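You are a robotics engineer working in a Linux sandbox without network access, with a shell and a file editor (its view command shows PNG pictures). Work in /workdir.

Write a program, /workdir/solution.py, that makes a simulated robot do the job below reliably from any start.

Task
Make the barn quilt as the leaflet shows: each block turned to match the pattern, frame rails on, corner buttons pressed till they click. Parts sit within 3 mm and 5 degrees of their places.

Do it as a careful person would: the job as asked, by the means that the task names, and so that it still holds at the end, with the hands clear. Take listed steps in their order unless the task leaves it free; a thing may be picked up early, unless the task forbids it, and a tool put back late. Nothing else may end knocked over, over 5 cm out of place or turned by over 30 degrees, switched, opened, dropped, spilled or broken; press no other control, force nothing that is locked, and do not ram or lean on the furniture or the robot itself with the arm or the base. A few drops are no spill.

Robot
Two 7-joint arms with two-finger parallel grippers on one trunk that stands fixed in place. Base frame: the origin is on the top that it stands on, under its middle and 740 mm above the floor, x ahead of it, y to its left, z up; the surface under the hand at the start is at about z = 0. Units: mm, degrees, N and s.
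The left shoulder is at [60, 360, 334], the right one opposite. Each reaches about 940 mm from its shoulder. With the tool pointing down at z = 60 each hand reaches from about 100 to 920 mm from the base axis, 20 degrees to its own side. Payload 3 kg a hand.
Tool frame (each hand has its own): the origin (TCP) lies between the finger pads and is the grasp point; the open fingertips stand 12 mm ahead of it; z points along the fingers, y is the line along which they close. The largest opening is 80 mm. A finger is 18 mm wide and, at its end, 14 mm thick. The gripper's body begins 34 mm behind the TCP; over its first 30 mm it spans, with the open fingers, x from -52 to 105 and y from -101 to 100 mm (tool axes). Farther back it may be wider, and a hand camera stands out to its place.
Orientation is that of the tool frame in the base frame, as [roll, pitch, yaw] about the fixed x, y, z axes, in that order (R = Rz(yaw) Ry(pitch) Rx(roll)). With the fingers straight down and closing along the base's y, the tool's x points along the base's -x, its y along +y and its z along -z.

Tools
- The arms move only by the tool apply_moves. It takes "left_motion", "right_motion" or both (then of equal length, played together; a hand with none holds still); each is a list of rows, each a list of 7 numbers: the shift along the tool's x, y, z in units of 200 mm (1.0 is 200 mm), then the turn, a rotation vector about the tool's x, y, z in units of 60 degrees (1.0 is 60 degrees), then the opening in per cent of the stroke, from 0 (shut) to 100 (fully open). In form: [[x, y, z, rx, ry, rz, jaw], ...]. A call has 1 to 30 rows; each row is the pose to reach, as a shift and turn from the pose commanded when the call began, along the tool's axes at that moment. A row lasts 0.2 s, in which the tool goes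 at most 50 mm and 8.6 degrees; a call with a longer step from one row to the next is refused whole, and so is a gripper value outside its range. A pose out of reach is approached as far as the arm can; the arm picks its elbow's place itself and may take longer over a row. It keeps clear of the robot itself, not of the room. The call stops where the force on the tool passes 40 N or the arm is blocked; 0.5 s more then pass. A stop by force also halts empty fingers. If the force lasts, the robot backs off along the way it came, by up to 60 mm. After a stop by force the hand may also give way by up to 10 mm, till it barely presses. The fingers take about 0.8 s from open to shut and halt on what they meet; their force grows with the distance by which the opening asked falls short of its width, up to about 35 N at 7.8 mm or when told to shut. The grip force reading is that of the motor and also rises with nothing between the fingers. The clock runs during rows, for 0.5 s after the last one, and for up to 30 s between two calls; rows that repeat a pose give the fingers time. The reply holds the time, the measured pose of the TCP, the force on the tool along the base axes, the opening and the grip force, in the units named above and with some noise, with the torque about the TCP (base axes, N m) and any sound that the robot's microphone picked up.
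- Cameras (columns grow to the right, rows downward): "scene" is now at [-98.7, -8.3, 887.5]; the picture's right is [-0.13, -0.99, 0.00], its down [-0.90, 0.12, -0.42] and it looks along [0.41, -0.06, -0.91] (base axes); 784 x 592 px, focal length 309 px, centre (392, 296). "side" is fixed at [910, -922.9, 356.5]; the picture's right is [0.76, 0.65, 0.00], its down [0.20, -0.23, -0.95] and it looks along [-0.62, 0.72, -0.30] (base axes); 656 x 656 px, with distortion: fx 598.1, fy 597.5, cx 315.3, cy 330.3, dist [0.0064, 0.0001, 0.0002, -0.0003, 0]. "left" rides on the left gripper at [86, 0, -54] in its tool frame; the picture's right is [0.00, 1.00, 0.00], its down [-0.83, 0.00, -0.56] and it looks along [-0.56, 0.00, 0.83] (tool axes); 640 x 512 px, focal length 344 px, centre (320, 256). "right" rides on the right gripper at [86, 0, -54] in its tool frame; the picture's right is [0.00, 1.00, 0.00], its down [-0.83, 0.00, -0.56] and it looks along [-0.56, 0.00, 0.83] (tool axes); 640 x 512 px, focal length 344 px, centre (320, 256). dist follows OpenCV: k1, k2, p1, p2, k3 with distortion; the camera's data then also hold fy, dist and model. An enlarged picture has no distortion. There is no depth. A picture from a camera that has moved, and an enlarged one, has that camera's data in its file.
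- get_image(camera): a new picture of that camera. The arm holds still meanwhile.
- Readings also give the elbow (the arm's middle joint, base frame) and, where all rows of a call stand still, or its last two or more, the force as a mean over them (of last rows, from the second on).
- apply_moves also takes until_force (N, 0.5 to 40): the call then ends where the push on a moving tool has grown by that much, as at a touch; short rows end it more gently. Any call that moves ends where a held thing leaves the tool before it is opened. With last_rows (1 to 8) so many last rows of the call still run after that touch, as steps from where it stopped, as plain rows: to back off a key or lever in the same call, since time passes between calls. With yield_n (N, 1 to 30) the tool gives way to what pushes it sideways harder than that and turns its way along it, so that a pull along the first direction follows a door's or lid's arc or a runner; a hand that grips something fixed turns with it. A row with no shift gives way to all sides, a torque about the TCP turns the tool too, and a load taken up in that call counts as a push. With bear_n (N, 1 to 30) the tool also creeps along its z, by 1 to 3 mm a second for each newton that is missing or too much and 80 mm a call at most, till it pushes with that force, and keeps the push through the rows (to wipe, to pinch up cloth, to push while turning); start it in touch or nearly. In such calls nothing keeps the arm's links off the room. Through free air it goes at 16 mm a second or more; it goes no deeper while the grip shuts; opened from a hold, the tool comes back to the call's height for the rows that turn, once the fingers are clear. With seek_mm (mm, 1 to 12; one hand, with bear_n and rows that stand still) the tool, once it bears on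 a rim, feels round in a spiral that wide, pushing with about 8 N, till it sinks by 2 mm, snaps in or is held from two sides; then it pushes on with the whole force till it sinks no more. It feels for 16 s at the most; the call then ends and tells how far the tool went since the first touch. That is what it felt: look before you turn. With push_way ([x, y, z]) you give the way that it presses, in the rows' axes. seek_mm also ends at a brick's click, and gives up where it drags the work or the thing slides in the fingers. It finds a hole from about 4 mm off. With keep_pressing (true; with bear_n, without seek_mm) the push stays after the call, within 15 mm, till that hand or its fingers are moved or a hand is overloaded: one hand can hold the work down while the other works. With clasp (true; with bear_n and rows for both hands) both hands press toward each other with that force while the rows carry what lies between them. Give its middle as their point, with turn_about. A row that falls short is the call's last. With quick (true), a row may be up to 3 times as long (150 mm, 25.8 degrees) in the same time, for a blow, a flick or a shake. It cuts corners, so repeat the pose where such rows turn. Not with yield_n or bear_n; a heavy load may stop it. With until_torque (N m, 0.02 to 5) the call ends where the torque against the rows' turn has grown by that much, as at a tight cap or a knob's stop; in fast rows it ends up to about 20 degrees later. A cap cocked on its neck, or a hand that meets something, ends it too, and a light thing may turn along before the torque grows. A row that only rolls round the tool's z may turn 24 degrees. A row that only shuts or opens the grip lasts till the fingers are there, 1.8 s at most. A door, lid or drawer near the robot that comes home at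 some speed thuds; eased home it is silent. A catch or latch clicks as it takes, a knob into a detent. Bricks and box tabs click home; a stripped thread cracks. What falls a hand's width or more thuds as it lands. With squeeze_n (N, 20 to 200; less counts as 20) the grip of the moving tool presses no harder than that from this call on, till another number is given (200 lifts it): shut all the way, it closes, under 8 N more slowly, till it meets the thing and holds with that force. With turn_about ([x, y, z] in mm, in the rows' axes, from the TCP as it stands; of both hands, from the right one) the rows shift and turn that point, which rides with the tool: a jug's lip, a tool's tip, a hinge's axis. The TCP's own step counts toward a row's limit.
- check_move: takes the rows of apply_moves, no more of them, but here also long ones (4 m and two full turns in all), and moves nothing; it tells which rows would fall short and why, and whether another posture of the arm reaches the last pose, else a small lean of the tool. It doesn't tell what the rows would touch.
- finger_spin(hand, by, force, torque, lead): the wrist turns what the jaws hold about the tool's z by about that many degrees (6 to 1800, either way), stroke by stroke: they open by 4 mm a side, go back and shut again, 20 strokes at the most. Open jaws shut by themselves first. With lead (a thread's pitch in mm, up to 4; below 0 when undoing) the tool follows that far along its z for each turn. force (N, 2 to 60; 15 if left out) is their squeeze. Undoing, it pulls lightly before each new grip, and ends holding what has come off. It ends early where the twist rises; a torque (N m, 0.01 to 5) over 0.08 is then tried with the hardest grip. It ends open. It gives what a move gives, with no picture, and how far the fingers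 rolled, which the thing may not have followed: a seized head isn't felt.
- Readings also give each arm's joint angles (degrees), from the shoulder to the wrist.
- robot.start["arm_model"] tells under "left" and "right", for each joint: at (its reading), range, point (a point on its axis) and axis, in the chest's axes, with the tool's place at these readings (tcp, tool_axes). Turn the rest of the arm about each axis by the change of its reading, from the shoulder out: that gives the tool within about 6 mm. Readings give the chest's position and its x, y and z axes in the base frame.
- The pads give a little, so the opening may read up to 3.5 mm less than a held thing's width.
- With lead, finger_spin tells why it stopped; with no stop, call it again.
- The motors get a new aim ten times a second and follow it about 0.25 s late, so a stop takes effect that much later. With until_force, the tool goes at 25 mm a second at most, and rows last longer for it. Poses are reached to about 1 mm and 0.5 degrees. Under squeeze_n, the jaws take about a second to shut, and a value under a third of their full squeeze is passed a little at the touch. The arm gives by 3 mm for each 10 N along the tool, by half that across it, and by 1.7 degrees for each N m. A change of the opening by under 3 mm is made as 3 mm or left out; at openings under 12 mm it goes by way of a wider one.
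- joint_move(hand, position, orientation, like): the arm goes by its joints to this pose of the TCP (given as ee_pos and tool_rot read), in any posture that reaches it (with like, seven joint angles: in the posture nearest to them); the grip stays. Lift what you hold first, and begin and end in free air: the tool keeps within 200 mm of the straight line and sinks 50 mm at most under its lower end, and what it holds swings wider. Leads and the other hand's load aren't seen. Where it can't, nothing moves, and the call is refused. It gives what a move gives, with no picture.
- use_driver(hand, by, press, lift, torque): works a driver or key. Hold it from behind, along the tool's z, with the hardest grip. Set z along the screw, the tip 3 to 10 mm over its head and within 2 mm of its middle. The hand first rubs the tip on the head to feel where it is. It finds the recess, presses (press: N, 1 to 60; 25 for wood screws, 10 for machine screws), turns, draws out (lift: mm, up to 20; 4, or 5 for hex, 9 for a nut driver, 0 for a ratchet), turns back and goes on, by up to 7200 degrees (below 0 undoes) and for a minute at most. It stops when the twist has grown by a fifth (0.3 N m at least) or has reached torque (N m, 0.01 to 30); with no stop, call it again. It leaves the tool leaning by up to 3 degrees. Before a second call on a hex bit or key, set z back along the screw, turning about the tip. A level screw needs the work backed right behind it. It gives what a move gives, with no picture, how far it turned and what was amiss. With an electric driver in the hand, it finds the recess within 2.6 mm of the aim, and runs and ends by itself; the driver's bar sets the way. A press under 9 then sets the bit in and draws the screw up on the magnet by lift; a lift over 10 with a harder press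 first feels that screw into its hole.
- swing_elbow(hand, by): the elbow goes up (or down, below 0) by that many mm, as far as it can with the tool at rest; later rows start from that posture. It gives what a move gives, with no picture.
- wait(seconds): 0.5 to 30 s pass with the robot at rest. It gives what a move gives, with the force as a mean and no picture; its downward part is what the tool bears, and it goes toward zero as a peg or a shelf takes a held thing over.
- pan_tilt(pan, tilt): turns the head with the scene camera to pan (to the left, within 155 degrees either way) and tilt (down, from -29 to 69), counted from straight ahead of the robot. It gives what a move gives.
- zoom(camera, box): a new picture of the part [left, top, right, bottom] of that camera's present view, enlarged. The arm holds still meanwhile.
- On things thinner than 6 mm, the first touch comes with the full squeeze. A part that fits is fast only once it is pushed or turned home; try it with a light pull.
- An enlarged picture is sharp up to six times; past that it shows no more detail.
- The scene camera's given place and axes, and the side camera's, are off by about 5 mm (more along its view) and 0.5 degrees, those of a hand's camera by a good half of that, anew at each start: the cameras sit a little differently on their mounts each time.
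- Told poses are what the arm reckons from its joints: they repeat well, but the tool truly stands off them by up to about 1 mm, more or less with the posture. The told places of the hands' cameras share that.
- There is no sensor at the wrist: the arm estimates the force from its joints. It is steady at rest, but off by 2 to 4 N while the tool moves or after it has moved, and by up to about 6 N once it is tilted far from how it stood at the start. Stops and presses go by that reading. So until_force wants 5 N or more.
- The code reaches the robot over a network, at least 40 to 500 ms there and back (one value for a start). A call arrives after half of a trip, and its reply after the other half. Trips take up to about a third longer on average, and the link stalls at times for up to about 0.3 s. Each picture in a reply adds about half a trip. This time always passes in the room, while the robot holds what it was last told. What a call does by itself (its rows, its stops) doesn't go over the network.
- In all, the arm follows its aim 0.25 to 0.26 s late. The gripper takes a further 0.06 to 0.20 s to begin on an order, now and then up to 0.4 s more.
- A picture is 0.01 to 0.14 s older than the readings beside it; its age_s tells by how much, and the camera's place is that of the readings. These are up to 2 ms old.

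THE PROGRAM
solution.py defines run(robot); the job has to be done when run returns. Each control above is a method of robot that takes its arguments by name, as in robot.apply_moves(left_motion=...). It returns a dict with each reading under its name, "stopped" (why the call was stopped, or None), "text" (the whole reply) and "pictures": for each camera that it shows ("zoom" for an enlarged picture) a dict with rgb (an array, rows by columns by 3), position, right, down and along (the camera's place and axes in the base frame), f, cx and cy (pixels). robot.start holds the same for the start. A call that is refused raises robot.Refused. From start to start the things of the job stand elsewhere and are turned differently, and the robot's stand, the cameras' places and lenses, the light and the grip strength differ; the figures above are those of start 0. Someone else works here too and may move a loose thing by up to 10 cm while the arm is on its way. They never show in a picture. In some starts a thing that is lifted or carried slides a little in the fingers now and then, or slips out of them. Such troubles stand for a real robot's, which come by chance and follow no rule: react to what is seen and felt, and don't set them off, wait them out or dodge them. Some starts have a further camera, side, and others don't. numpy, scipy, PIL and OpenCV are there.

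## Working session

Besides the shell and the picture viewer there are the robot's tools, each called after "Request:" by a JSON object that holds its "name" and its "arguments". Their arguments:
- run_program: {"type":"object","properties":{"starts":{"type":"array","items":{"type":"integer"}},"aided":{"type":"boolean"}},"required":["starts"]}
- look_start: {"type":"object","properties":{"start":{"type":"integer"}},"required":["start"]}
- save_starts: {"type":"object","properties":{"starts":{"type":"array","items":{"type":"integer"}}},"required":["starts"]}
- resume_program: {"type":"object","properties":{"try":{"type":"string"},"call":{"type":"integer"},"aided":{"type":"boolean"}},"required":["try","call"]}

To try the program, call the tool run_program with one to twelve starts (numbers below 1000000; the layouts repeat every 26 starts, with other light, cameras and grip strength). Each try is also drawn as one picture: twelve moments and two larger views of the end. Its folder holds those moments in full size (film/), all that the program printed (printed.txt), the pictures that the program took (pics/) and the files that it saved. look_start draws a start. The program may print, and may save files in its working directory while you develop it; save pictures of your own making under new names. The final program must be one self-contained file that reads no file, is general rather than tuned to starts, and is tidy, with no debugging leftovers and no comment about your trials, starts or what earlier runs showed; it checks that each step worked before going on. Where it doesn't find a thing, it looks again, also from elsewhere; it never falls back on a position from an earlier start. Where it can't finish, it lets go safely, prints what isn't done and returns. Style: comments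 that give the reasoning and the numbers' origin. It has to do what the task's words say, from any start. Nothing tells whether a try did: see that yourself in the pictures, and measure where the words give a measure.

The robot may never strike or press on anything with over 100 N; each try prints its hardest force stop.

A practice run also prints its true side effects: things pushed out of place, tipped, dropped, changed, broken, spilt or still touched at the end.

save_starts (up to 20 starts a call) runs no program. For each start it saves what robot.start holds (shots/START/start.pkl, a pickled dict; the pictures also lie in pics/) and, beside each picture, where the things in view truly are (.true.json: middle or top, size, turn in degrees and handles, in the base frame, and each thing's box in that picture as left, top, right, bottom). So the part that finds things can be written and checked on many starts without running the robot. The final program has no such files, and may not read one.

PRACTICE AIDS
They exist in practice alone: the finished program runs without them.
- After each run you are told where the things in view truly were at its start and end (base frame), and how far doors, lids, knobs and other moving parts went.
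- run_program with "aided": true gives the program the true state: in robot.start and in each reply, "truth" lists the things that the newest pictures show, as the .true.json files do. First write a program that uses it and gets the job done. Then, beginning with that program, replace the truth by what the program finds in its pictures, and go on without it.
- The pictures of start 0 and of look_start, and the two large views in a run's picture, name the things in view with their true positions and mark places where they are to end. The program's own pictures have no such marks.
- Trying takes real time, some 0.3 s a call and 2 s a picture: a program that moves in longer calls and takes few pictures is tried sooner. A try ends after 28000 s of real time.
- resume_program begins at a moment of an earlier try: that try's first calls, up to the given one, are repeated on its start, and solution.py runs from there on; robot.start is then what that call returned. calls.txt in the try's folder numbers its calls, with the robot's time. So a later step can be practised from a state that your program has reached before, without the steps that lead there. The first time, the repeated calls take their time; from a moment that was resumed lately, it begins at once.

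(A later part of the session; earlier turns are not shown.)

```bash
cd /workdir; cat src/h_map.py; sed -n 1,230p src/i_job.py
```

```text
# ----------------------------------------------------------------------------------- the map

SIGHT = 330.0      # a hand camera is trusted this far over the table
CLOSE_UP = 0.8     # mm to a pixel: from 275 mm or less, a part is measured well enough to grip it


def colour_share(view, kind, T, colours):
    """The share of a part's visible top that shows these colours; 0 if little of it is in view."""
    labels = view.labels_at(apply(T, kind.top))
    seen = labels != UNSEEN
    return (labels == colours)[seen].mean() if seen.mean() > 0.3 else 0.0


class Map:
    """What is known of the table: the board, the loose parts and where it was seen to be bare."""

    def __init__(self, room):
        self.room, self.board, self.parts = room, Board(np.eye(4)), []
        self.nodes, self.inside = grid_over(room.area(20), 10.0)
        self.surface = np.full(self.inside.shape, UNSEEN)

    def board_solids(self):
        return [apply(self.board.T, solid) for solid in self.board.solids()]

    def ground(self, without=None):
        return Ground(self.board_solids() + [part.corners() for part in self.parts if part is not without])

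    def loose(self, kind):
        return [part for part in self.parts if part.kind is kind]

    def area_near(self, point, radius):
        size, area = cv2.intersectConvexConvex(footprint(self.room.area(15)), footprint(circle(radius, 0) + point))
        return area[:, 0].astype(float) if size > 1000 else self.room.area(15)

    def hide_fixtures(self, view):
        view.hide(apply(self.room.leaflet, LEAFLET_SOLID))

    def track_board(self, view):
        """Measure the board anew if the view shows it.  Gives the fit, with its height, or None."""
        board = self.board
        labels = view.labels_at(apply(board.T, BOARD_FACE))
        if (labels != UNSEEN).sum() < 8 or gap(view.T, board.T) > SIGHT:
            return None
        fit = Fit(view, board.T, board.outlines(), doubt([4, 4, 1], [0.2, 0.2, 2]))
        if fit.visible < 30 and (labels == TABLE).sum() < 4:
            return None
        if fit.share < 0.5 or (view.labels_at(apply(fit.T, BOARD_FACE)) == TABLE).sum() > 2:
            fit = find_board(view, board, self.area_near(board.T[:3, 3], 160))
            if not fit or fit.share < 0.5:
                if (labels == TABLE).sum() > 3:
                    raise Setback("the board is not where it was")
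                return None
        if fit.spread[:2].max() > 1.5:
            return None
        board.T = levelled(fit.T)
        return fit

    def observe(self, view, radius):
        """Enter the loose parts that a view shows within radius of the camera, and forget those
        in whose place it shows the table.  Gives the parts that it showed."""
        near = self.inside & (np.linalg.norm(self.nodes[..., :2] - view.T[:2, 3], axis=-1) < radius)
        labels = view.labels_at(self.nodes)
        self.surface = np.where(near & (labels != UNSEEN), labels, self.surface)
        self.parts = [part for part in self.parts if colour_share(view, part.kind, part.T, TABLE) < 0.6]
        area, rest, shown = self.area_near(view.T[:3, 3], radius), view.without(self.board_solids()), []
        for kind in STEPS:
            if kind is BUTTON:      # the white patches of the blocks must not pass for buttons
                rest = rest.without([part.corners() for part in self.parts if part.kind.patch is not None])
            for T in find_parts(rest, kind, area):
                part = Part(kind, T, np.linalg.norm(T[:3, 3] - view.T[:3, 3]) / view.focal)
                if not any(part.meets(other) for other in shown) and self.room.clearance(T[None, :3, 3])[0] > -15:
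                    shown.append(self.enter(part))
        return shown

    def enter(self, part):
        """A part that is found again keeps its identity, and the sharper of two like measures."""
        met = [other for other in self.parts if part.meets(other)]
        same = next((other for other in met if other.kind is part.kind and gap(other.T, part.T) < 30), None)
        self.parts = [other for other in self.parts if other is same or other not in met]
        if same is None:
            self.parts.append(part)
            return part
        if part.blur < 1.3 * same.blur or gap(part.T, same.T) > 6 * part.blur:
            same.T, same.blur = part.kind.nearest_turn(part.T, same.T), part.blur
        return same

    def free_spots(self, part, hand, shunned):
        """Goals for setting a part aside: bare table, clear of everything by a finger's room,
        where the arm that builds (hand) has easy reach; those near the part come first."""
        bare = np.uint8(self.inside & (self.surface == TABLE))
        for points in [apply(self.board.T, SLAB), *shunned] + [other.corners() for other in self.parts]:
            cv2.fillConvexPoly(bare, np.int32(np.rint((footprint(points) - self.nodes[0, 0, :2]) / 10)), 0)
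        elbow_room = 10 * cv2.distanceTransform(np.pad(bare, 1), cv2.DIST_L2, 5)[1:-1, 1:-1]
        spots = self.nodes[elbow_room > np.hypot(*part.kind.half) + 35]
        radius = np.linalg.norm(spots[:, :2] - SHOULDERS[hand], axis=1)
        spots = spots[(radius > 310) & (radius < 660) & (self.room.clearance(spots + [0, 0, 100]) > 125)]
        chosen = []
        for spot in spots[np.argsort(np.linalg.norm(spots - part.T[:3, 3], axis=1))]:
            if len(chosen) < 12 and all(np.linalg.norm(spot - other) > 55 for other in chosen):
                chosen.append(spot)
        return [(flat(*spot[:2], yaw_of(part.T) + spin), gap(shift(*spot), part.T) / 100 + abs(spin) / 60, None)
                for spot in chosen for spin in (0, 50, -50, 100, -100, 150, -150)]

    def blind_spot(self, near):
        """The middle of a patch of table, big enough for a part, that no picture has shown; or None."""
        blind = self.inside & (self.surface == UNSEEN) & (self.room.clearance(self.nodes + [0, 0, 15]) > 0)
        blind &= ball_gaps(self.nodes, BASE_CENTRES, BASE_RADII) > 10
        spots = self.nodes[opened(blind, 3) > 0]
        return spots[np.linalg.norm(spots - near, axis=1).argmin()] if len(spots) else None

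    def give_up_on(self, spot):
        self.surface[(np.linalg.norm(self.nodes - spot, axis=-1) < 60) & (self.surface == UNSEEN)] = WOOD


# ----------------------------------------------------------------------------------- the job

OVER_QUILT = QUILT_TOP + 3      # the last look at a held part has its underside this high
# Folded postures to wait in; the first joint is chosen for each start.
FOLDS = np.array([(0, -55, 0, -150, 0, 95, 20), (0, -10, 0, -125, 0, 115, 0)], float)


class Job:
    def __init__(self, robot):
        self.rig = rig = Rig(robot)
        self.map = None
        self.parking, self.main = {}, "right"
        self.holding = None           # the plan whose thing is in the fingers
        self.board_goal = []          # where the board is to be slid, once that has been chosen

    # --- getting about

    def motion(self, hand):
        """The arm's freedom with the other one parked, or as it stands if it has no parking yet."""
        other = self.parking.get(OTHER[hand], self.rig.posture(OTHER[hand]))
        return Motion(hand, self.map.room, other, self.rig.refused[hand])

    def rise(self, hand):
        """Bring a hand that is near the table up into free air."""
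        rig = self.rig
        tool = rig.tool(hand)
        lowest = apply(tool, EMPTY_HAND)[:, 2].min()
        if lowest < FREE_AIR + 10:
            lift = max(self.map.ground().top + 5 - lowest, 0)
            way = self.motion(hand).way_out(rig.posture(hand), tool, finger_points(rig.width(hand))[::2], lift)
            rig.move(hand, way[0] if way else [shift(z=lift) @ tool])
        if rig.openings[hand] > AJAR:
            rig.jaws(hand, AJAR)

    def travel(self, hand, q):
        rig = self.rig
        if apart(hand, rig.posture(hand), q) > 8:
            self.park(OTHER[hand])
            self.rise(hand)
            route = self.motion(hand).route(rig.posture(hand), q)
            if route is None:
                rig.refused[hand].append(tool_at(hand, q))
                raise Setback(f"there is no way for the {hand} arm")
            rig.swing(hand, route)

    def park(self, hand):
        if apart(hand, self.rig.posture(hand), self.parking[hand]) > 80:
            self.travel(hand, self.parking[hand])

    def choose_parking(self, hand):
        """Park where the arm neither hides the table from the head camera nor stands over it."""
        rig, eye = self.rig, self.rig.robot.start["pictures"]["scene"]["position"]
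        spots = apply(self.map.room.table, lattice(np.linspace(-0.7, 0.6, 12), np.linspace(-0.8, 0.8, 20), [0]) * [*self.map.room.half, 0])
        rays = eye + np.linspace(0.1, 1, 20)[:, None] * (spots - eye)[:, None]
        columns = spots[:, None] + lattice([0], [0], (300, 400, 500, 600))

        def cost(q):
            balls = ball_centres(link_frames(hand, q))
            return ((ball_gaps(rays, balls, BALL_RADIUS).min(1) < 0).mean() + abs(q[0] - rig.posture(hand)[0]) / 4000
                    + (ball_gaps(columns, balls, BALL_RADIUS).min(1) < 100).mean())

        options = np.array([fold + [azimuth, *[0] * 6] for fold in FOLDS for azimuth in range(-150, 151, 25)])
        options = options[self.motion(hand).in_free_air(options).min(1) > 25]
        for q in sorted(options, key=cost):
            route = self.motion(hand).route(rig.posture(hand), q)
            if route:
                rig.swing(hand, route)
                self.parking[hand] = q
                return
        self.parking[hand] = rig.posture(hand)

    # --- looking

    def look(self, hand):
        """Update the map from a hand camera; gives the parts that it showed."""
        view = self.rig.look(hand)
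        self.map.hide_fixtures(view)
        fit = self.map.track_board(view)
        return self.map.observe(view, SIGHT) + [self.map.board] * bool(fit)

    def look_at(self, point, distance=230.0):
        """Show a point to the camera of whichever hand gets there; tells whether one did."""
        for hand in (self.main, OTHER[self.main]):
            points = self.motion(hand).viewpoints(point, distance)[:8]
            if points:
                self.travel(hand, min((q for q, _ in points), key=lambda q: np.abs(q - self.rig.posture(hand)) @ JOINT_EFFORT))
                self.look(hand)
                return True
        return False

    def head_views(self):
        """The whole table from the head, then six enlarged pieces of it, with the arms parked."""
        room = self.map.room
        for hand in SHOULDERS:
            self.park(hand)
        whole = self.rig.look("scene")
        middles = apply(room.table, lattice((-0.4, 0.35), (-0.57, 0, 0.57), [0]) * [*room.half, 0])
        views = [whole] + [self.rig.zoom(whole, middle, 290) for middle in middles]
        for view in views:
            self.map.hide_fixtures(view)
        return views

    def read_head_views(self, views):
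        """Make the map anew from them; gives the fit of the board in the piece that shows it best."""
        board, room = self.map.board, self.map.room
        fits = [find_board(view, board, room.area(90)) for view in views]
        best = max(filter(None, fits), key=lambda fit: fit.count * fit.share, default=None)
        if best is None:
            raise Setback("the board is not to be seen")
        if gap(best.T, board.T) > 4 or not self.rig.cameras[self.main].calibrated:
            board.T = levelled(best.T)
        self.map.parts, room.clutter = [], room.clutter[:0]
        for view in views[1:]:
            self.map.observe(view, 1500)
        room.find_clutter(views[0].without(self.map.board_solids() + [p.corners() for p in self.map.parts if not p.kind.round]))
        self.map.parts = [part for part in self.map.parts if room.clearance(part.T[None, :3, 3])[0] > -15]
        return best

    def survey(self):
        self.read_head_views(self.head_views())

    def calibrate(self, hand):
        """Find a hand camera's true mount from three views of the board, as far apart as may be."""
        camera, board = self.rig.cameras[hand], self.map.board
        points = self.motion(hand).viewpoints(board.T[:3, 3] + [0, 0, STUD_TOP], 215)[:16]
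        if camera.calibrated or len(points) < 3:
            return
        trio = max(itertools.combinations(points, 3), key=lambda trio: sum(
            min(abs(wrap(a[1] - b[1])), 100) ** 0.5 for a, b in itertools.combinations(trio, 2)))
        views = []
        for q, _ in sorted(trio, key=lambda point: point[0][6]):
            self.travel(hand, q)
            views.append(self.rig.look(hand))
        if not calibrate(camera, views, board):
            raise Setback(f"the {hand} camera did not find the board")

    def prepare(self):
        """Clear the view, map the table and calibrate the cameras against the board."""
        rig = self.rig
        if self.map is None:
            self.map = Map(Room(rig.view(rig.robot.start["pictures"]["scene"], "scene")))
        for hand in SHOULDERS:
            if hand not in self.parking:      # the hands may start beside the top of the leaflet
                rig.move(hand, [shift(z=max(LEAFLET_TOP + 110 - rig.tool(hand)[2, 3], 1)) @ rig.tool(hand)], opening=AJAR)
                self.choose_parking(hand)
        x, y = self.map.room.table[:2, 3]
        rig.call(rig.robot.pan_tilt, pan=float(np.degrees(np.arctan2(y, x + 100))), tilt=66)
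        views = self.head_views()
        from_head = self.read_head_views(views).T
        self.main = min(SHOULDERS, key=lambda hand: gap(shift(*SHOULDERS[hand]), from_head))
        self.calibrate(self.main)
        # The head camera's error of up to 10 mm is much the same all over the table.
        error = self.map.board.T[:3, 3] - from_head[:3, 3]
        if np.linalg.norm(error) < 18:
            rig.cameras["scene"].mount[:3, 3] += error @ views[0].told[:3, :3]
            self.read_head_views(views)

    def search(self, kind):
        """Look for a part of a kind: from the head, then with a hand wherever the head can't see."""
        self.survey()
        for _ in range(12):
            spot = self.map.blind_spot(self.map.board.T[:3, 3])
            if self.map.loose(kind) or spot is None:
                break
            self.look_at(spot, 260)
            self.map.give_up_on(spot)
        if not self.map.loose(kind):
            raise Setback(f"no loose {kind.name} is to be seen")

    # --- taking and setting down

    def take(self, make_plan):
        """Go to the thing of a plan, measure it from near by and grip it.  make_plan gives the
        best plan for what is known at the time.  Gives the plan that was followed, or None."""
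        rig, plan = self.rig, make_plan()
        if plan is None:
            return None
        hand = plan.hand
        if not rig.cameras[hand].calibrated:
            self.calibrate(hand)
        for _ in range(3):
            self.travel(hand, plan.entry)
            self.look(hand)
            plan = make_plan()
            if plan is None:
                return None
            if apart(hand, plan.entry, rig.posture(hand)) < 25:
                break
        else:
            self.travel(hand, plan.entry)
        thing, before = plan.thing, plan.thing.T
        rig.jaws(hand, plan.opening)
        rig.move(hand, [shift(z=HOVER) @ before @ plan.grasp])
        # Someone may have moved it meanwhile, so it is measured once more just before the grip.
        there = thing in self.look(hand) or thing in self.map.parts and thing.blur < CLOSE_UP
        if not there or gap(thing.T, before) > 5 or angle_between(thing.T, before) > 8:
            raise Setback("the thing is not where it was")
        grip = thing.T @ plan.grasp
        if self.map.ground().headroom(grip, hand_points(plan.opening - 1)) < 0 > self.map.ground().headroom(grip, hand_points(plan.opening - 3)):
            raise Setback("there is no room for the fingers")
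        rig.confirm(hand, [grip] + plan.way)
        if gap(rig.tool(hand), grip) > 1.5:
            rig.move(hand, [shift(z=HOVER) @ grip])
        if rig.feel(hand, grip, 8, 4.0):
            raise Setback("the fingers met something on the way down")
        self.holding = plan
        rig.jaws(hand, 0)
        self.check_grip()
        return plan

    def check_grip(self):
        """The pads give, so the opening may read up to 3.5 mm under the width of what is held."""
        plan = self.holding
        width = 2 * (STUD_HALF if plan.thing is self.map.board else plan.thing.kind.half[1])
        if not -4 < self.rig.width(plan.hand) - width < 2:
            raise Setback("the fingers don't hold what they should")

    def measure_held(self, guess):
        """The held part in the tool frame, and the board's fit in the same picture (or None).
        The pads fix the part across them; between them it can slide and pitch."""
        hand, kind = self.holding.hand, self.holding.thing.kind
        view, tool = self.rig.look(hand), self.rig.tool(hand)
        self.check_grip()
        axes = np.kron(np.eye(2), turn(2, heading(inverse(guess)))[:3, :3])
        fit, slid = (Fit(view, tool @ guess, kind.outlines, axes @ prior @ axes.T, spans) for prior, spans in (
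            (doubt([1, 1, 0.7], [0.5, 0.3, 0.5]), (2.5, 1.5)), (doubt([4, 1, 4], [0.7, 4, 0.7]), (9, 4, 1.5))))
        print("held counts", fit.count, slid.count, fit.visible, step_of(inverse(fit.T) @ slid.T) * [1, 1, 1, 57, 57, 57])
        if slid.count > 1.15 * fit.count + 2:      # stray edges must not pass for a slide
```

```bash
cd /workdir; sed -n 230,450p src/i_job.py; cat dev/fake.py dev/sim.py dev/par.sh dev/z_debug.py dev/build.sh dev/sub.py
```

```text
        if slid.count > 1.15 * fit.count + 2:      # stray edges must not pass for a slide
            fit = slid
        if fit.share < 0.3:
            raise Setback("the part is not to be made out in the fingers")
        view.hide(apply(fit.T, kind.corners * [1.06, 1.06, 1]))
        self.map.hide_fixtures(view)
        return inverse(tool) @ fit.T, self.map.track_board(view)

    def let_go(self, height):
        """Open by 5 mm a side, which the neighbours leave room for, and go up by so much."""
        hand = self.holding.hand
        self.rig.jaws(hand, min(self.rig.width(hand) + 11, STROKE))
        self.holding = None
        self.rig.move(hand, [shift(z=height) @ self.rig.tool(hand)])

    def carry(self, plan):
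        """Bring the gripped part over its goal; gives its pose in the tool frame."""
        self.map.parts.remove(plan.thing)
        top = max(T[2, 3] for T in plan.way)
        self.rig.move(plan.hand, plan.way[:1 + max(k for k, T in enumerate(plan.way) if T[2, 3] > top - 1)], stride=20)
        self.check_grip()
        return inverse(plan.grasp)

    def set_aside(self, plan):
        rig, hand, part = self.rig, plan.hand, plan.thing
        held, _ = self.measure_held(self.carry(plan))
        rig.move(hand, [shift(z=OVER_QUILT) @ plan.goal @ inverse(held)])
        rig.feel(hand, plan.goal @ inverse(held), 8, 2.5)
        self.map.parts.append(Part(part.kind, levelled(rig.tool(hand) @ held), np.inf))
        self.let_go(HOVER)

    def set_in_place(self, plan):
        """Line the part up with its place, seen in the same picture, and lower it in."""
        rig, hand, kind, board = self.rig, plan.hand, plan.thing.kind, self.map.board
        on_board = inverse(board.T) @ kind.nearest_turn(board.T @ plan.place.on_board, plan.goal)
        held, goal, touches = self.carry(plan), plan.goal, 0
        for _ in range(9):
            held, fit = self.measure_held(held)
            before, goal = goal, levelled(board.T, fit.T[2, 3] if fit else 0) @ on_board
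            if gap(goal, before) > 12 or angle_between(goal, before) > 6:      # the board was moved
                way = carry_way(self.motion(hand), self.map.ground(), rig.posture(hand), kind, rig.tool(hand) @ held, inverse(held), goal)
                if way is None:
                    raise Setback("the place has gone out of reach")
                rig.move(hand, [T for T in way[0] if (T @ held)[2, 3] > OVER_QUILT + 10])
                continue
            above = shift(z=OVER_QUILT - BOARD_TOP) @ goal
            miss = apply(rig.tool(hand) @ held, kind.corners) - apply(above, kind.corners)
            print("miss", np.abs(miss).max(0), "held", step_of(inverse(plan.grasp) @ inverse(held)) * [1, 1, 1, 57, 57, 57], fit and (fit.share, fit.T[:3, 3], yaw_of(fit.T)))
            if np.abs(miss[:, 2]).max() > 4 or np.abs(miss[:, :2]).max() > 1.5:
                if rig.feel(hand, above @ inverse(held), 8, 4.0):
                    raise Setback("something lies on the board")
                continue
            end = goal @ inverse(held)
            end = shift(z=release_lift(self.map.ground(), end, 2 * kind.half[1])) @ end
            if np.abs(miss[:, :2]).max() > 0.5:
                rig.move(hand, [above @ inverse(held)])
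            touched = rig.feel(hand, end, 7, 1.5)
            print("down", touched, (rig.tool(hand) @ held)[2, 3], (end @ held)[2, 3], rig.reading[hand + "_contact_force"], rig.reading["stopped"])
            # Friction may stop a part on the chamfer of its stud or pin; let go, it slides on.
            if not touched or (rig.tool(hand) @ held)[2, 3] < max((end @ held)[2, 3] + 2, QUILT_TOP - 2.5 if kind.round else STUD_TOP):
                return rig.tool(hand) @ held
            touches += 1
            rig.move(hand, [above @ inverse(held)])
            if touches == 3:
                break
        raise Setback(f"the {kind.name} does not go into its place")

    def press_home(self, plan, released):
        """Press on the part with shut fingers, and tell by their height whether it is down."""
        rig, hand, kind = self.rig, plan.hand, plan.thing.kind
        tips = finger_points(0)
        self.let_go(released[2, 3] + kind.height + 6 - apply(rig.tool(hand), tips)[:, 2].min())
        rig.jaws(hand, 0)
        start = rig.tool(hand)
        seated = BOARD_TOP + kind.height
        for force in (15, 25, 36) if kind.round else (9, 20):
            rig.feel(hand, shift(z=seated - 3 - 0.4 * force - apply(start, tips)[:, 2].min()) @ start, force, 1.2)
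            height = apply(rig.tool(hand), tips)[:, 2].min()
            print("press", force, height, rig.reading[hand + "_contact_force"], rig.reading["stopped"], [l for l in rig.reading["text"].split("\n") if "_" not in l and "joints" not in l and "chest" not in l and "head" not in l])
            down = height < seated + 1.5
            if down and (not kind.round or "click" in rig.reading["text"]):
                break
        rig.move(hand, [start])
        return down

    def fill(self, plan):
        kind, place = plan.thing.kind, plan.place
        down = self.press_home(plan, self.set_in_place(plan))
        self.rise(plan.hand)
        view = self.rig.look(plan.hand)
        share = colour_share(view, kind, self.map.board.T @ place.on_board, kind.top_colours)
        print("share", share)
        if not down or share < 0.75:
            raise Setback(f"the {kind.name} does not sit in its place")
        place.filled = True
        print(f"{self.rig.reading['time_s']:.0f} s: a {kind.name} is in place")

    # --- deciding what to do next

    def plan(self, hand, parts, goals, aside):
        parts = [part for part in parts if part in self.map.parts]
        if not parts or not goals:
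            return None
        return plan_transfer(self.motion(hand), self.map.ground(), parts, goals, aside, self.rig.posture(hand))

    def place_one(self, hand, kind):
        board = self.map.board
        plan = self.take(lambda: self.plan(hand, self.map.loose(kind), [
            (board.T @ place.on_board @ T, 0, place) for place in board.open_places(kind) for T in kind.turns], False))
        if plan:
            self.fill(plan)
        return bool(plan)

    def move_aside(self, hand, part, shunned=()):
        plan = self.take(lambda: self.plan(hand, [part], self.map.free_spots(part, self.main, shunned), True))
        if plan:
            self.set_aside(plan)
            print(f"{self.rig.reading['time_s']:.0f} s: the {hand} hand has set a {part.kind.name} aside")
        return bool(plan)

    def sweep(self, goal):
        """What the board covers on its way to a goal, with 8 mm to spare, and the parts in it."""
        swept = apply(np.array([self.map.board.T, goal]), SLAB * 1.08).reshape(-1, 3)
        return swept, [part for part in self.map.parts if overlap(part.corners(), swept) > 0]

    def board_goals(self):
        """Poses of the board with every place in reach, those that mean the least work first."""
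        board, motion, options = self.map.board, self.motion(self.main), []
        for x, y, spin in lattice(*[np.arange(-180, 181, 15)] * 2, (0, 12, -12, 24, -24, 40, -40)):
            goal = shift(x, y) @ board.T @ turn(2, spin)
            if 300 < motion.polar(goal)[0] < 500:
                swept, in_way = self.sweep(goal)
                if self.map.room.clearance(swept).min() > 0:
                    options.append((np.hypot(x, y) + abs(spin) + 150 * len(in_way), len(options), goal))
        for _, _, goal in sorted(options):
            # The places have to stay in reach if the slide ends a few mm off its goal.
            if all(serves(motion, shift(*off) @ goal, board.places) for off in lattice((-3, 3), (-3, 3))):
                yield goal

    def make_room(self):
        """If some places are out of the arm's reach, take a step toward sliding the bare board
        to where none is: set aside a part in its way, or slide it.  Tells whether it did."""
        board = self.map.board
        if len(board.open_places()) < len(board.places) or serves(self.motion(self.main), board.T, board.places):
            return False
        stuck = []
        for goal in itertools.islice(itertools.chain(self.board_goal, self.board_goals()), 25):
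            self.board_goal = [goal]
            swept, in_way = self.sweep(goal)
            if not in_way:
                if self.slide_board(goal):
                    return True
            elif not any(part in stuck for part in in_way):
                if any(self.move_aside(self.main, part, [swept]) for part in in_way):
                    return True
                stuck += in_way
        return False

    def slide_board(self, goal):
        hand, board = self.main, self.map.board
        plan = self.take(lambda: plan_slide(self.motion(hand), self.map.ground(), board, goal))
        if plan:
            self.rig.move(hand, plan.way, stride=15)
            board.T = levelled(self.rig.tool(hand) @ inverse(plan.grasp))
            self.let_go(HOVER)
            self.rise(hand)
            self.look(hand)
            self.board_goal = []
            print(f"{self.rig.reading['time_s']:.0f} s: the board is slid into easy reach")
        return bool(plan)

    def step(self, kind):
        """One step toward the next place of a kind, by the simplest means that has a plan."""
        if self.make_room():
            return
        if not self.map.loose(kind):
            self.search(kind)
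        hands = (self.main, OTHER[self.main])
        for hand in hands:
            if self.place_one(hand, kind):
                return
            if not self.map.loose(kind):
                raise Setback(f"the {kind.name} is not where it was")
            if any(self.move_aside(hand, part) for part in self.map.loose(kind)):
                return
        # None can be gripped as it lies: clear its neighbours away.
        for part in self.map.loose(kind):
            others = sorted((other for other in self.map.parts if other.kind is not kind and gap(other.T, part.T) < 130),
                            key=lambda other: gap(other.T, part.T))
            if any(self.move_aside(hand, other) for other in others for hand in hands):
                return
        raise Setback(f"no {kind.name} can be reached")

    def recover(self):
        """Put down what is held and get the hands into free air."""
        if self.holding:
            self.let_go(HOVER)
        for hand in SHOULDERS:
            self.rise(hand)

    def build(self):
        self.prepare()
        setbacks = 0
        for kind in STEPS:
            while self.map.board.open_places(kind):
                try:
                    self.step(kind)
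                except Setback as setback:
                    print(f"{self.rig.reading['time_s']:.0f} s: {setback}")
                    setbacks += 1
                    if setbacks > 12:
                        raise
                    self.recover()
        for hand in SHOULDERS:
            self.park(hand)


def run(robot):
    Job(robot).build()
# kinematic stand-in for the robot with a flat-shaded renderer (development only)
from scipy.spatial import ConvexHull
import time as _t
class FakeRefused(Exception): pass
def _faces(P):
    h=ConvexHull(P);out={}
    for e,s in zip(h.equations,h.simplices): out.setdefault(tuple(np.round(e,3)),set()).update(s)
    return [(np.array(e[:3]),P[list(v)]) for e,v in out.items()]
_FC={}
def faces(P):
    k=P.tobytes()
    if k not in _FC:_FC[k]=_faces(P)
    return _FC[k]
class Fake:
    Refused=FakeRefused
    def __init__(s,i,seed=0,trouble=None):
        s.start=pickle.load(open(f'/workdir/shots/{i}/start.pkl','rb'));s.room,s.board,s.parts=layout(i,seed);s.rng=rng=np.random.default_rng(seed*100+i)
        s.q=postures(s.start);s.w={h:80. for h in s.q};s.held={h:None for h in s.q};s.t=0;s.head=s.start['pictures']['scene'];s.log=[];s.calls=0;s.pics=0;s.trouble=trouble;s.minclear=(99,None)
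        s.err={h:nudge(np.r_[rng.normal(0,1.7,3),rng.normal(0,.003,3)]) for h in s.q};s.err['scene']=nudge(np.r_[rng.normal(0,3,3),rng.normal(0,.004,3)])
        v=View(s.head,Camera());s.tab=np.median(v.rgb[v.labels==TABLE],0);s.hue=v.camera.table_hue;s.last=None
    def col(s,c,g): a,b=HUES[c,:2]+s.hue;return np.clip(np.array([np.exp(a),1,np.exp(b)])*(g+6)-6,0,255)
    def reading(s,stopped=None,text=''):
        s.calls+=1;r={'stopped':stopped,'text':text,'time_s':s.t}
        for h,q in s.q.items():
            T=tool_at(h,q);r.update({h+'_ee_pos':T[:3,3].round(1).tolist(),h+'_tool_rot':Rotation.from_matrix(T[:3,:3]).as_euler('xyz',degrees=True).round(1).tolist(),h+'_width':s.w[h],h+'_joint angles':((q-ZEROS)*SIGNS[h]).tolist(),h+'_contact_force':[0,0,0]})
        return r
    def solids(s,without=None): return [apply(s.board.T,P) for P in s.board.solids()]*(without is not s.board)+[p.corners() for p in s.parts if p is not without]
    def hit(s,h,T):
        """how deep the hand or its load is in the ground"""
        th=s.held[h] and s.held[h][0];P=apply(T,np.r_[finger_points(s.w[h]),HAND_UNDERSIDE]);deep=-P[:,2].min()
        if th is not None and th is not s.board:
            U=T@s.held[h][1];pl=s.place_of(th.kind,U,2.2)
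            if U[2,3]<-.3 or pl and U[2,3]<11.7: return 1
            if not pl: P=np.r_[P,apply(U,th.kind._rim(0,-.5)),apply(U,th.kind.top*[1,1,0])]
        P=P[P[:,2]<46]
        for S in s.solids(th) if len(P) else []:
            lo,hi=S.min(0),S.max(0);Q=P[((P>lo)&(P<hi)).all(1)]
            for x in Q:
                if cv2.pointPolygonTest(footprint(S),(float(x[0]),float(x[1])),True)>.3: deep=max(deep,hi[2]-x[2])
        return deep
    def place_of(s,kind,U,tol):
        for pl in s.board.open_places(kind):
            G=kind.nearest_turn(s.board.T@pl.on_board,U)
            if np.abs((apply(G,kind.corners)-apply(U,kind.corners))[:,:2]).max()<tol: return pl
    def watch(s,h):
        m=Motion(h,s.room,s.q[OTHER[h]],[]);c=m.gaps(s.q[h],finger_points(s.w[h])).min()
        if c<s.minclear[0] and s.t>8: s.minclear=(round(float(c),1),round(s.t),why(m,s.q[h],finger_points(s.w[h])),[f.name for f in traceback.extract_stack()[-6:-1]],np.int32(s.q[h]).tolist(),np.int32(s.q[OTHER[h]]).tolist())
    def setq(s,h,q):
        s.q[h]=q
        if s.held[h]:
            th,G=s.held[h];th.T=tool_at(h,q)@G
            if th is s.board:
                th.T=levelled(th.T)
                if any(overlap(p.corners(),apply(th.T,SLAB))>0 for p in s.parts): s.log.append('board shoves a part')
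    def jaw(s,h,w):
        T=tool_at(h,s.q[h])
        if s.held[h]:
            if w<s.w[h]+1: return
            s.drop(h)
        if w<s.w[h]:
            for p in s.parts:
                L=inverse(T)@p.T;c=apply(L,p.kind.corners);tip=apply(inverse(p.T),apply(T,finger_points(0)))
                if tip[:,2].min()<p.kind.height-2 and c[:,0].min()<0<c[:,0].max() and abs(L[1,3])<s.w[h]/2 and w<2*p.kind.half[1] and np.abs(apply(inverse(p.T),T[None,:3,3])[0,:2]).max()<p.kind.half[0]+5:
                    d=0 if p.kind.round else wrap(heading(T)-yaw_of(p.T),90);p.T=p.T@turn(2,d);L=inverse(T)@p.T;L[1,3]=0
                    s.held[h]=(p,L);s.w[h]=2*p.kind.half[1]-.6;return
            b=inverse(s.board.T)@T
            if apply(T,finger_points(0))[:,2].min()<22 and np.abs(b[:2,3]).max()<60 and w<26: s.held[h]=(s.board,inverse(b));s.w[h]=25.4;return
        s.w[h]=w
    def drop(s,h):
        th=s.held[h][0];s.held[h]=None
        if th is s.board: return
        pl=s.place_of(th.kind,th.T,2.2) if th.T[2,3]<33 else None
        if pl:
            G=th.kind.nearest_turn(s.board.T@pl.on_board,th.T);s.log.append(round(float(np.abs((apply(G,th.kind.corners)-th.corners())[:,:2]).max()),1));pl.filled=True;s.parts.remove(th)
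        else:
            z=max([S[:,2].max() for S in s.solids(th) if overlap(S,th.corners())>0],default=0)
            if th.T[2,3]-z>3 or z: s.log.append(f'fell {th.kind.name} {th.T[2,3]:.0f}->{z:.0f}')
            th.T=levelled(th.T,z)
    def poses(s,kw):
        h=[h for h in s.q if h+'_motion' in kw][0];rows=np.array(kw[h+'_motion']);assert 1<=len(rows)<=30 and rows[:,6].min()>=0 and rows[:,6].max()<=100
        T0=tool_at(h,s.q[h]);return h,T0,[T0@nudge(r[:6]*ROW_UNITS) for r in rows],rows[:,6]*.8
    def ik(s,h,q,T):
        for k in range(3):
            q,ok=reach(h,q[None],(T@nudge(step_of(inverse(tool_at(h,q))@T)*(k>0)))[None],8);q=q[0]
            if not ok[0] or np.linalg.norm(tool_at(h,q)[:3,3]-T[:3,3])<.25: break
        return q,ok[0]
    def apply_moves(s,until_force=None,**kw):
        h,A,P,W=s.poses(kw);s.t+=.7
        for a,b in zip([A]+P,P):
            if np.linalg.norm(a[:3,3]-b[:3,3])>50 or angle_between(a,b)>8.6: raise FakeRefused('step')
        for T,w in zip(P,W):
            d=np.linalg.norm(T[:3,3]-A[:3,3]);s.t+=max(.2,d/25 if until_force else 0)
            if len(P)==1 or abs(w-s.w[h])>1 and not s.held[h]: s.jaw(h,w)
            if s.trouble and s.trouble(s,h): return s.reading('the held thing left the tool')
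            for U in between(A,T,1.0 if until_force else 10):
                if s.hit(h,U)>0 and s.hit(h,U)>s.hit(h,A):
                    if not until_force: s.log.append(f'CRASH t={s.t:.0f}')
                    q,_=s.ik(h,s.q[h],A);s.setq(h,q);return s.reading('force','click')
                A=U
            q,ok=s.ik(h,s.q[h],T)
            if not ok: s.log.append('short');return s.reading()
            s.setq(h,q)
            if d>8: s.watch(h)
        return s.reading()
    def check_move(s,**kw):
        h,A,P,W=s.poses(kw);q=s.q[h]
        for k,T in enumerate(P):
            for U in between(A,T):
                q,ok=reach(h,q[None],U[None],8);q=q[0]
                if not ok[0]: return {'text':f'would fall short: row {k+1} ('}
            A=T
        return {'text':'every row is in reach'}
    def joint_move(s,hand,position,orientation,like):
        q=np.array(like)*SIGNS[hand]+ZEROS;q0=s.q[hand];Q=q0+np.linspace(0,1,12)[:,None]*(q-q0);P=tool_at(hand,Q)[:,:3,3]
        if P[:,2].min()<min(P[0,2],P[-1,2])-50: raise FakeRefused('sinks')
        for x in Q:
            s.setq(hand,x);s.watch(hand)
            if s.hit(hand,tool_at(hand,x))>0: s.log.append('CRASH jm')
        s.t+=1.2+np.abs(q-q0).max()/60;return s.reading()
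    def wait(s,seconds): s.t+=seconds+.2;return s.reading()
    def pan_tilt(s,pan,tilt):
        p=s.head;R=turn(2,pan-np.degrees(np.arctan2(p['along'][1],p['along'][0])))[:3,:3];s.head=dict(p,**{k:R@p[k] for k in('right','down','along')});return s.reading()
    def get_image(s,camera):
        if camera=='scene': return {'pictures':{camera:s.render(s.head,camera,(592,784))}}
        C=tool_at(camera,s.q[camera])@CAMERA
        return {'pictures':{camera:s.render(dict(position=C[:3,3],right=C[:3,0],down=C[:3,1],along=C[:3,2],f=344.,cx=320.,cy=256.),camera,(512,640))}}
    def zoom(s,camera,box):
        p=s.head;k=784/(box[2]-box[0]);assert box[0]>=0 and box[1]>=0 and box[2]<=784 and box[3]<=592
        return {'pictures':{'zoom':s.render(dict(p,f=p['f']*k,cx=(p['cx']-box[0])*k,cy=(p['cy']-box[1])*k),'scene',(592,784))}}
    def render(s,p,name,shape):
        s.pics+=1;s.t+=.3;T=pose(p['position'],Rotation.from_matrix(np.c_[p['right'],p['down'],p['along']]).as_matrix())@s.err[name];eye=T[:3,3]
        im=np.zeros((shape[0]*2,shape[1]*2,3),np.uint8);im[:]=s.col(WHITE,120);c=np.array([p['cx'],p['cy']])*2-.5
        def poly(P,col):
            L=(P-eye)@T[:3,:3];f=L[:,2]>8
            if not f.any(): return
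            if not f.all():
                a,b=L[f][:,None],L[~f][None];L=np.r_[L[f],(a+(b-a)*((a[...,2:]-8)/(a[...,2:]-b[...,2:]))).reshape(-1,3)]
            u=c+2*p['f']*L[:,:2]/L[:,2:];hull=cv2.convexHull(np.float32(u))
            if np.abs(u).max()>4000:
                a,hull=cv2.intersectConvexConvex(hull,np.float32([[-9,-9],[1600,-9],[1600,1300],[-9,1300]]))
                if hull is None or a<=0: return
            cv2.fillConvexPoly(im,np.int32(hull*16),[float(x) for x in col],shift=4)
        def solid(U,P,cl,g,side=.72):
            for n,F in faces(P):
                n=U[:3,:3]@n;F=apply(U,F)
                if n@(eye-F[0])>0: poly(F,s.col(cl,g*(1 if n[2]>.6 else side)))
        poly(np.c_[s.room.area(),np.zeros(4)],s.tab);poly(apply(s.room.leaflet,LEAFLET_SOLID),s.col(WHITE,200))
        solid(s.board.T,SLAB,WOOD,70);items=[]
        G={YELLOW:150,RED:40,BLUE:70,GREEN:75,WHITE:190}
        def part(k,U):
            solid(U,k.corners,k.colour,G[k.colour])
            if k.patch is not None: poly(apply(U,k.patch),s.col(WHITE,190))
        for pl in s.board.places:
            U=s.board.T@pl.on_board
            if pl.filled: items.append((U,lambda k=pl.kind,U=U:part(k,U)))
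            else: items.append((U,lambda k=pl.kind,U=U:(solid(U,np.r_[PEGS[k],PEGS[k][PEGS[k][:,2]<PEGS[k][:,2].max()]*[1,1,0]],WOOD,135,.6))))
        items+=[(q.T,lambda q=q:part(q.kind,q.T)) for q in s.parts]
        for U,f in sorted(items,key=lambda it:(it[0][2,3]>13,-np.linalg.norm(it[0][:2,3]-eye[:2]))): f()
        poly(circle(50,0,42),(30,30,32));poly(PLATE_MIDDLE+lattice(*[(-1,1)]*3)*PLATE_HALF,(30,30,32));poly(np.r_[POLE_FOOT+circle(18,0),POLE_FOOT+circle(18,0)+780*POLE_AXIS],(30,30,32))
        for h,q in s.q.items():
            F=link_frames(h,q)
            for b,r,l in zip(ball_centres(F),BALL_RADIUS,BALL_LINK):
                d=b-eye
                if (h!=name or l<5) and np.linalg.norm(d)>1.2*r: poly(b+circle(r,0,sides=12)[:,:2]@np.linalg.svd(d[None])[2][1:],s.col(WHITE,200))
            for sd in (1,-1): poly(apply(F[8],(lattice((-9,9),(0,14),(-8,-4 if s.held[h] else 12))+[0,s.w[h]/2,0])*[1,sd,1]),(30,30,32))
        im=cv2.resize(im,shape[::-1],interpolation=cv2.INTER_AREA);s.last=im;return dict(p,rgb=im)
import os;os.environ['OMP_NUM_THREADS']=os.environ['OPENBLAS_NUM_THREADS']='1'
exec(open('/workdir/dev/load.py').read());exec(open('/workdir/dev/world.py').read());exec(open('/workdir/dev/diag.py').read());exec(open('/workdir/dev/fake.py').read())
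import io,contextlib,traceback,copy
cv2.setNumThreads(1)
if os.path.exists('/workdir/dev/troubles.py'): exec(open('/workdir/dev/troubles.py').read())
_step=Job.step
def snap(i,n): return pickle.load(open(f'/workdir/dev/sim/{i}_{n}.pkl','rb'))
def one(i,seed=0,trouble=None):
    f=Fake(i,seed,trouble);out=io.StringIO();t0=time.time();n=[0]
    f.start=dict(f.start,pictures={'scene':f.start['pictures']['scene']})
    for x in glob.glob(f'/workdir/dev/sim/{i}_*.pkl'): os.remove(x)
    def step(job,*a):
        n[0]+=1;print('STEP',n[0]);last,f.last=f.last,None;pickle.dump((job,a),open(f'/workdir/dev/sim/{i}_{n[0]}.pkl','wb'));f.last=last
        if n[0]>60: raise RuntimeError('too many steps')
        return _step(job,*a)
    Job.step=step
    with contextlib.redirect_stdout(out):
        try: run(f)
        except Exception: traceback.print_exc(file=out);cv2.imwrite(f'/workdir/dev/sim/{i}.png',f.last[:,:,::-1]) if f.last is not None else 0
    Job.step=_step
    open(f'/workdir/dev/sim/{i}.txt','w').write(out.getvalue());L=out.getvalue().splitlines();notes=[];k=0
    for l in L:
        if l.startswith('STEP'): k=l[5:]
        elif re.match(r'\d+ s: ',l) and 'is in place' not in l:
            m=l.split(': ',1)[1];a=re.match(r'the (\w)\w+ hand has set a (\w)',m)
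            m=a[1].upper()+a[2] if a else 'SLIDE' if 'is slid' in m else f'#{k} '+m.replace('the ','')[:34]
            if not notes or a or notes[-1].split(' ',1)[-1]!=m.split(' ',1)[-1]: notes.append(m)
    print(i,'OK' if not f.board.open_places() and 'Traceback' not in out.getvalue() else f'FAIL{17-len(f.board.open_places())}',f't={f.t:.0f} cpu={time.time()-t0:.0f} e={max([x for x in f.log if not isinstance(x,str)],default=0)}',f.minclear if f.minclear[0]<-4 else '',[x for x in f.log if isinstance(x,str)][:4] or '',', '.join(notes[:14]),L[-1][:80] if 'Traceback' in out.getvalue() and 'Setback' not in L[-1] else '',flush=True)
if __name__=='__main__':
    os.makedirs('/workdir/dev/sim',exist_ok=True)
    for i in sys.argv[1:]: one(int(i),int(os.environ.get('SEED',0)),Trouble(int(i)+100*int(os.environ.get('SEED',0))) if os.environ.get('TROUBLE') else None)
cd /workdir; echo "$@" | tr ' ' '\n' | xargs -P2 -I{} python dev/sim.py {} 2>&1 | cut -c1-330


# ---- development only: record every call
import pickle as _pickle, traceback as _tb, time as _time
class _Rec:
    def __init__(s, robot):
        s._r = robot; s.Refused = robot.Refused; s.start = robot.start; s.log = [('start', {}, s._strip(robot.start))]
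    def _strip(s, r):
        r = dict(r); r['pictures'] = {k: {a: b for a, b in dict(p).items() if a != 'rgb'} for k, p in (r.get('pictures') or {}).items()}; return r
    def __getattr__(s, name):
        def f(**kw):
            try: r = getattr(s._r, name)(**kw)
            except s.Refused as e:
                s.log.append((name, kw, str(e))); print('REFUSED', name, str(e)[:200]); raise
            s.log.append((name, kw, s._strip(r))); return r
        return f
_run = run
def run(robot):
    np.set_printoptions(suppress=True, precision=1, linewidth=200, legacy='1.25')
    rec = _Rec(robot); t0 = _time.time(); out = open('log.txt', 'w')
    import builtins
    def _print(*a):
        builtins.print(f'[{len(rec.log) - 1}]', *a, file=out, flush=True)
    globals()['print'] = _print
    try: _run(rec)
    except Exception: _tb.print_exc(file=out); builtins.print(_tb.format_exc()[-400:])
    finally:
        _pickle.dump(rec.log, open('calls.pkl', 'wb')); builtins.print('real', round(_time.time() - t0), 'cpu', round(_time.process_time())); out.close()
cd /workdir; cat src/[a-z]_*.py > solution.py; [ "$1" = final ] || cat dev/z_debug.py >> solution.py; python -c "import ast;ast.parse(open('solution.py').read())"; wc -l solution.py
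def sub(f,a,b):
    f='/workdir/src/'+f;s=open(f).read();assert s.count(a)==1,(f,s.count(a),a);open(f,'w').write(s.replace(a,b))
```

```bash
cd /workdir; cat dev/diag.py dev/world.py dev/calls.py; grep -n -B1 -A1 "no way\|not sit\|made out\|fell short\|reached" dev/sim/{1,21,18,22,24}.txt | grep -v "^--" | cut -c1-150 | head -50
```

```text
def why(m,q,load):
    frames=link_frames(m.hand,q);balls,tool=ball_centres(frames),frames[8];mv,w,l=balls[MOVING],balls[WRIST],apply(tool,load)
    g={'room':m.room.clearance(mv)-BALL_RADIUS[MOVING],'other':ball_gaps(mv,*m.other)-18-BALL_RADIUS[MOVING],'self':ball_gaps(w,balls[SHOULDER],BALL_RADIUS[SHOULDER])-BALL_RADIUS[WRIST]-12,'low':balls[LIMB,2]-BALL_RADIUS[LIMB]-45,'loadroom':m.room.clearance(l),'loadbase':ball_gaps(l,BASE_CENTRES,BASE_RADII)-3}
    for h,at in SHOULDERS.items(): g['keep'+h[0]]=outside(np.linalg.norm(w[:,:2]-at,axis=-1)-BASE_RADIUS,w[:,2]-BASE_TOP)-KEPT_OFF
    C={'room':mv,'other':mv,'self':w,'keepl':w,'keepr':w}
    return {k:(int(v.min()),*([np.int32(C[k][v.argmin()]).tolist()] if k in C else [])) for k,v in g.items() if v.min()<5}
def best(m,poses,load,tags,n=4):
    res=[]
    for sw in (0,45,-45,80,-80):
        q,ok=reach(m.hand,first_guess(m.hand,poses,sw),poses,40);c=m.gaps(q,load).min(-1)
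        res+=[(c[k],sw,k,q[k]) for k in np.flatnonzero(ok)]
    res.sort(key=lambda r:-r[0]);seen=set()
    for c,sw,k,q in res:
        if k in seen: continue
        seen.add(k);print('   ',m.hand,tags[k],sw,int(c),np.int32(q),why(m,q,load))
        if len(seen)>=n: break
# true layouts for the offline work
import sys;sys.path.insert(0,'/workdir/dev')
from lay import things
NAME={'yellow block':CENTRE,'blue striped block':STRIPED,'red triangle block':TRIANGLE,'green frame rail':RAIL,'white corner button':BUTTON}
ROOMS=pickle.load(open('/workdir/dev/rooms.pkl','rb'))
def room_of(i):
    r=Room.__new__(Room);r.__dict__.update(ROOMS[i]);r.clutter=np.zeros((0,3));return r
def layout(i,seed=0):
    th=things(i);rng=np.random.default_rng(seed+i)
    b=[t for t in th if t['name'][0]=='q'][0];board=Board(flat(*b['centre'][:2],b['yaw']))
    parts=[Part(NAME[t['name']],flat(*t['centre'][:2],t['yaw']+(90*rng.integers(4) if NAME[t['name']] is not RAIL else 0))) for t in th if t['name'] in NAME]
    room=room_of(i)
    while sum(p.kind is BUTTON for p in parts)<4:
        bs=[p for p in parts if p.kind is BUTTON];c=bs[rng.integers(len(bs))].T[:2,3]+rng.uniform(-110,110,2);n=Part(BUTTON,flat(*c,0));big=apply(n.T,circle(35,0))
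        if all(overlap(big,s)==0 for s in [p.corners() for p in parts]+[apply(board.T,SLAB)]) and room.clearance(np.array([[*c,20]]))[0]>40 and np.hypot(*(c-[60,-360]))>170: parts.append(n)
    return room,board,parts
def _kind(n): return [k for k in STEPS if k.name==n][0]
Kind.__reduce__=lambda s:(_kind,(s.name,))
import pickle,sys,numpy as np
np.set_printoptions(suppress=True,precision=1,linewidth=200,legacy='1.25')
L=pickle.load(open(f'/workdir/runs/{sys.argv[1]}/calls.pkl','rb'))
for rng in sys.argv[2:]:
  a,b=(rng.split('-')*2)[:2]
  for k in range(int(a),min(int(b)+1,len(L))):
    n,kw,r=L[k]
    if isinstance(r,str): print(k,n,'REFUSED',r[:200]);continue
    h=kw.get('hand') or ('left' if 'left_motion' in kw else 'right')
    if n=='wait': continue
    if n in('get_image','zoom'):
        print(k,n,kw.get('camera'));continue
    if n=='check_move': print(k,n,r['text'][:300].replace('\n',' '));continue
    q=np.array(r[h+'_joint angles'])*([1,1,1,-1,1,-1,1] if h=='right' else [-1,1,-1,-1,-1,-1,-1])+[0,0,0,0,0,180,45]
    ex=[l for l in r['text'].split('\n') if not l.startswith(('left','right','chest','head','time_s'))]
    like=np.int32(np.array(kw['like'])*([1,1,1,-1,1,-1,1] if h=='right' else [-1,1,-1,-1,-1,-1,-1])+[0,0,0,0,0,180,45]) if 'like' in kw else len(kw.get(h+'_motion',[]))
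    print(k,n[:5],h[0],like,r['time_s'],r[h+'_ee_pos'],np.int32(r[h+'_tool_rot']),np.int32(q),'w',r[h+'_width'],'F',r[h+'_contact_force'],' | '.join(ex)[:170])
dev/sim/1.txt-40-STEP 6
dev/sim/1.txt:41:177 s: there is no way for the right arm
dev/sim/1.txt-42-STEP 7
dev/sim/1.txt:43:177 s: there is no way for the right arm
dev/sim/1.txt-44-STEP 8
dev/sim/1.txt-87-share 0.0
dev/sim/1.txt:88:361 s: the red triangle block does not sit in its place
dev/sim/1.txt-89-STEP 13
dev/sim/1.txt:90:395 s: there is no way for the right arm
dev/sim/1.txt-91-STEP 14
dev/sim/1.txt:92:398 s: there is no way for the right arm
dev/sim/1.txt-93-STEP 15
dev/sim/1.txt:94:401 s: there is no way for the right arm
dev/sim/1.txt-95-STEP 16
dev/sim/1.txt:96:404 s: there is no way for the right arm
dev/sim/1.txt-97-STEP 17
dev/sim/1.txt:98:406 s: there is no way for the right arm
dev/sim/1.txt-99-STEP 18
dev/sim/1.txt:100:409 s: there is no way for the right arm
dev/sim/1.txt-101-STEP 19
dev/sim/1.txt:102:412 s: there is no way for the right arm
dev/sim/1.txt-103-STEP 20
dev/sim/1.txt:104:415 s: there is no way for the right arm
dev/sim/1.txt-105-STEP 21
dev/sim/1.txt:106:418 s: there is no way for the right arm
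dev/sim/1.txt-107-STEP 22
dev/sim/1.txt:108:420 s: there is no way for the right arm
dev/sim/1.txt-109-Traceback (most recent call last):
dev/sim/1.txt-130-  File "/workdir/dev/_all.py", line 1438, in travel
dev/sim/1.txt:131:    raise Setback(f"there is no way for the {hand} arm")
dev/sim/1.txt:132:Setback: there is no way for the right arm
dev/sim/21.txt-97-share 0.0
dev/sim/21.txt:98:465 s: the red triangle block does not sit in its place
dev/sim/21.txt-99-STEP 16
dev/sim/21.txt:100:481 s: there is no way for the right arm
dev/sim/21.txt-101-STEP 17
dev/sim/21.txt:102:485 s: there is no way for the right arm
dev/sim/21.txt-103-STEP 18
dev/sim/21.txt:104:488 s: there is no way for the right arm
dev/sim/21.txt-105-STEP 19
dev/sim/21.txt:106:491 s: there is no way for the right arm
dev/sim/21.txt-107-STEP 20
dev/sim/21.txt:108:494 s: there is no way for the right arm
dev/sim/21.txt-109-STEP 21
dev/sim/21.txt:110:496 s: there is no way for the right arm
dev/sim/21.txt-111-STEP 22
dev/sim/21.txt:112:499 s: there is no way for the left arm
dev/sim/21.txt-113-STEP 23
dev/sim/21.txt:114:502 s: there is no way for the left arm
dev/sim/21.txt-115-STEP 24
```

```bash
cd /workdir; cat > dev/t_route.py <<'E'
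exec(open('/workdir/dev/sim.py').read().split("if __name__")[0])
np.set_printoptions(suppress=True,precision=1,linewidth=200)
_r=Motion.route
def route(m,a,b):
    t=time.time();r=_r(m,a,b)
    if r is None:
        print('NOWAY',m.hand,np.int32(a),np.int32(b),np.int32(tool_at(m.hand,a)[:3,3]),np.int32(tool_at(m.hand,b)[:3,3]),why(m,a,EMPTY_FINGERS),why(m,b,EMPTY_FINGERS),[int(apply(tool_at(m.hand,q),EMPTY_HAND)[:,2].min()) for q in (a,b)],len(m.refused),round(time.time()-t,1))
    return r
Motion.route=route
for i,n in ((1,6),(1,13),(1,14),(21,16),(21,17)):
    job,a=snap(i,n)
    try:
        with contextlib.redirect_stdout(sys.stdout): _step(job,*a)
    except Setback as e: print(i,n,e)
E
python dev/t_route.py 2>&1 | cut -c1-260 | grep -v "held\|miss\|down\|press"
```

```text
NOWAY right [ -30    3   63 -157   18  154  -80] [ 129  -12  -17 -170  -20  116   38] [ 369 -143  106] [  30 -187  123] {} {} [92, 108] 0 1.1
1 6 there is no way for the right arm
NOWAY right [ -39   26   -3 -104   -5  122    5] [ 137    4   -3 -135   -5  131   23] [ 504 -793  179] [-261  -15  179] {} {} [166, 166] 2 1.0
1 13 there is no way for the right arm
NOWAY right [-100  -10    0 -125    0  115    0] [ 134    5    0 -135   -1  130   39] [ -26 -849  365] [-262  -17  179] {} {} [353, 166] 3 0.7
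1 14 there is no way for the right arm
NOWAY right [-106  -55   62 -171   39   95   12] [ 83  54  39 -66 -32  80  46] [ 159 -501  171] [-115  262  171] {} {} [156, 156] 0 0.5
21 16 there is no way for the right arm
NOWAY right [-150  -10    0 -125    0  115    0] [ 161   31  -47 -116   -9  133  -30] [-370 -608  365] [-139  197  171] {} {} [353, 156] 1 1.0
21 17 there is no way for the right arm
```

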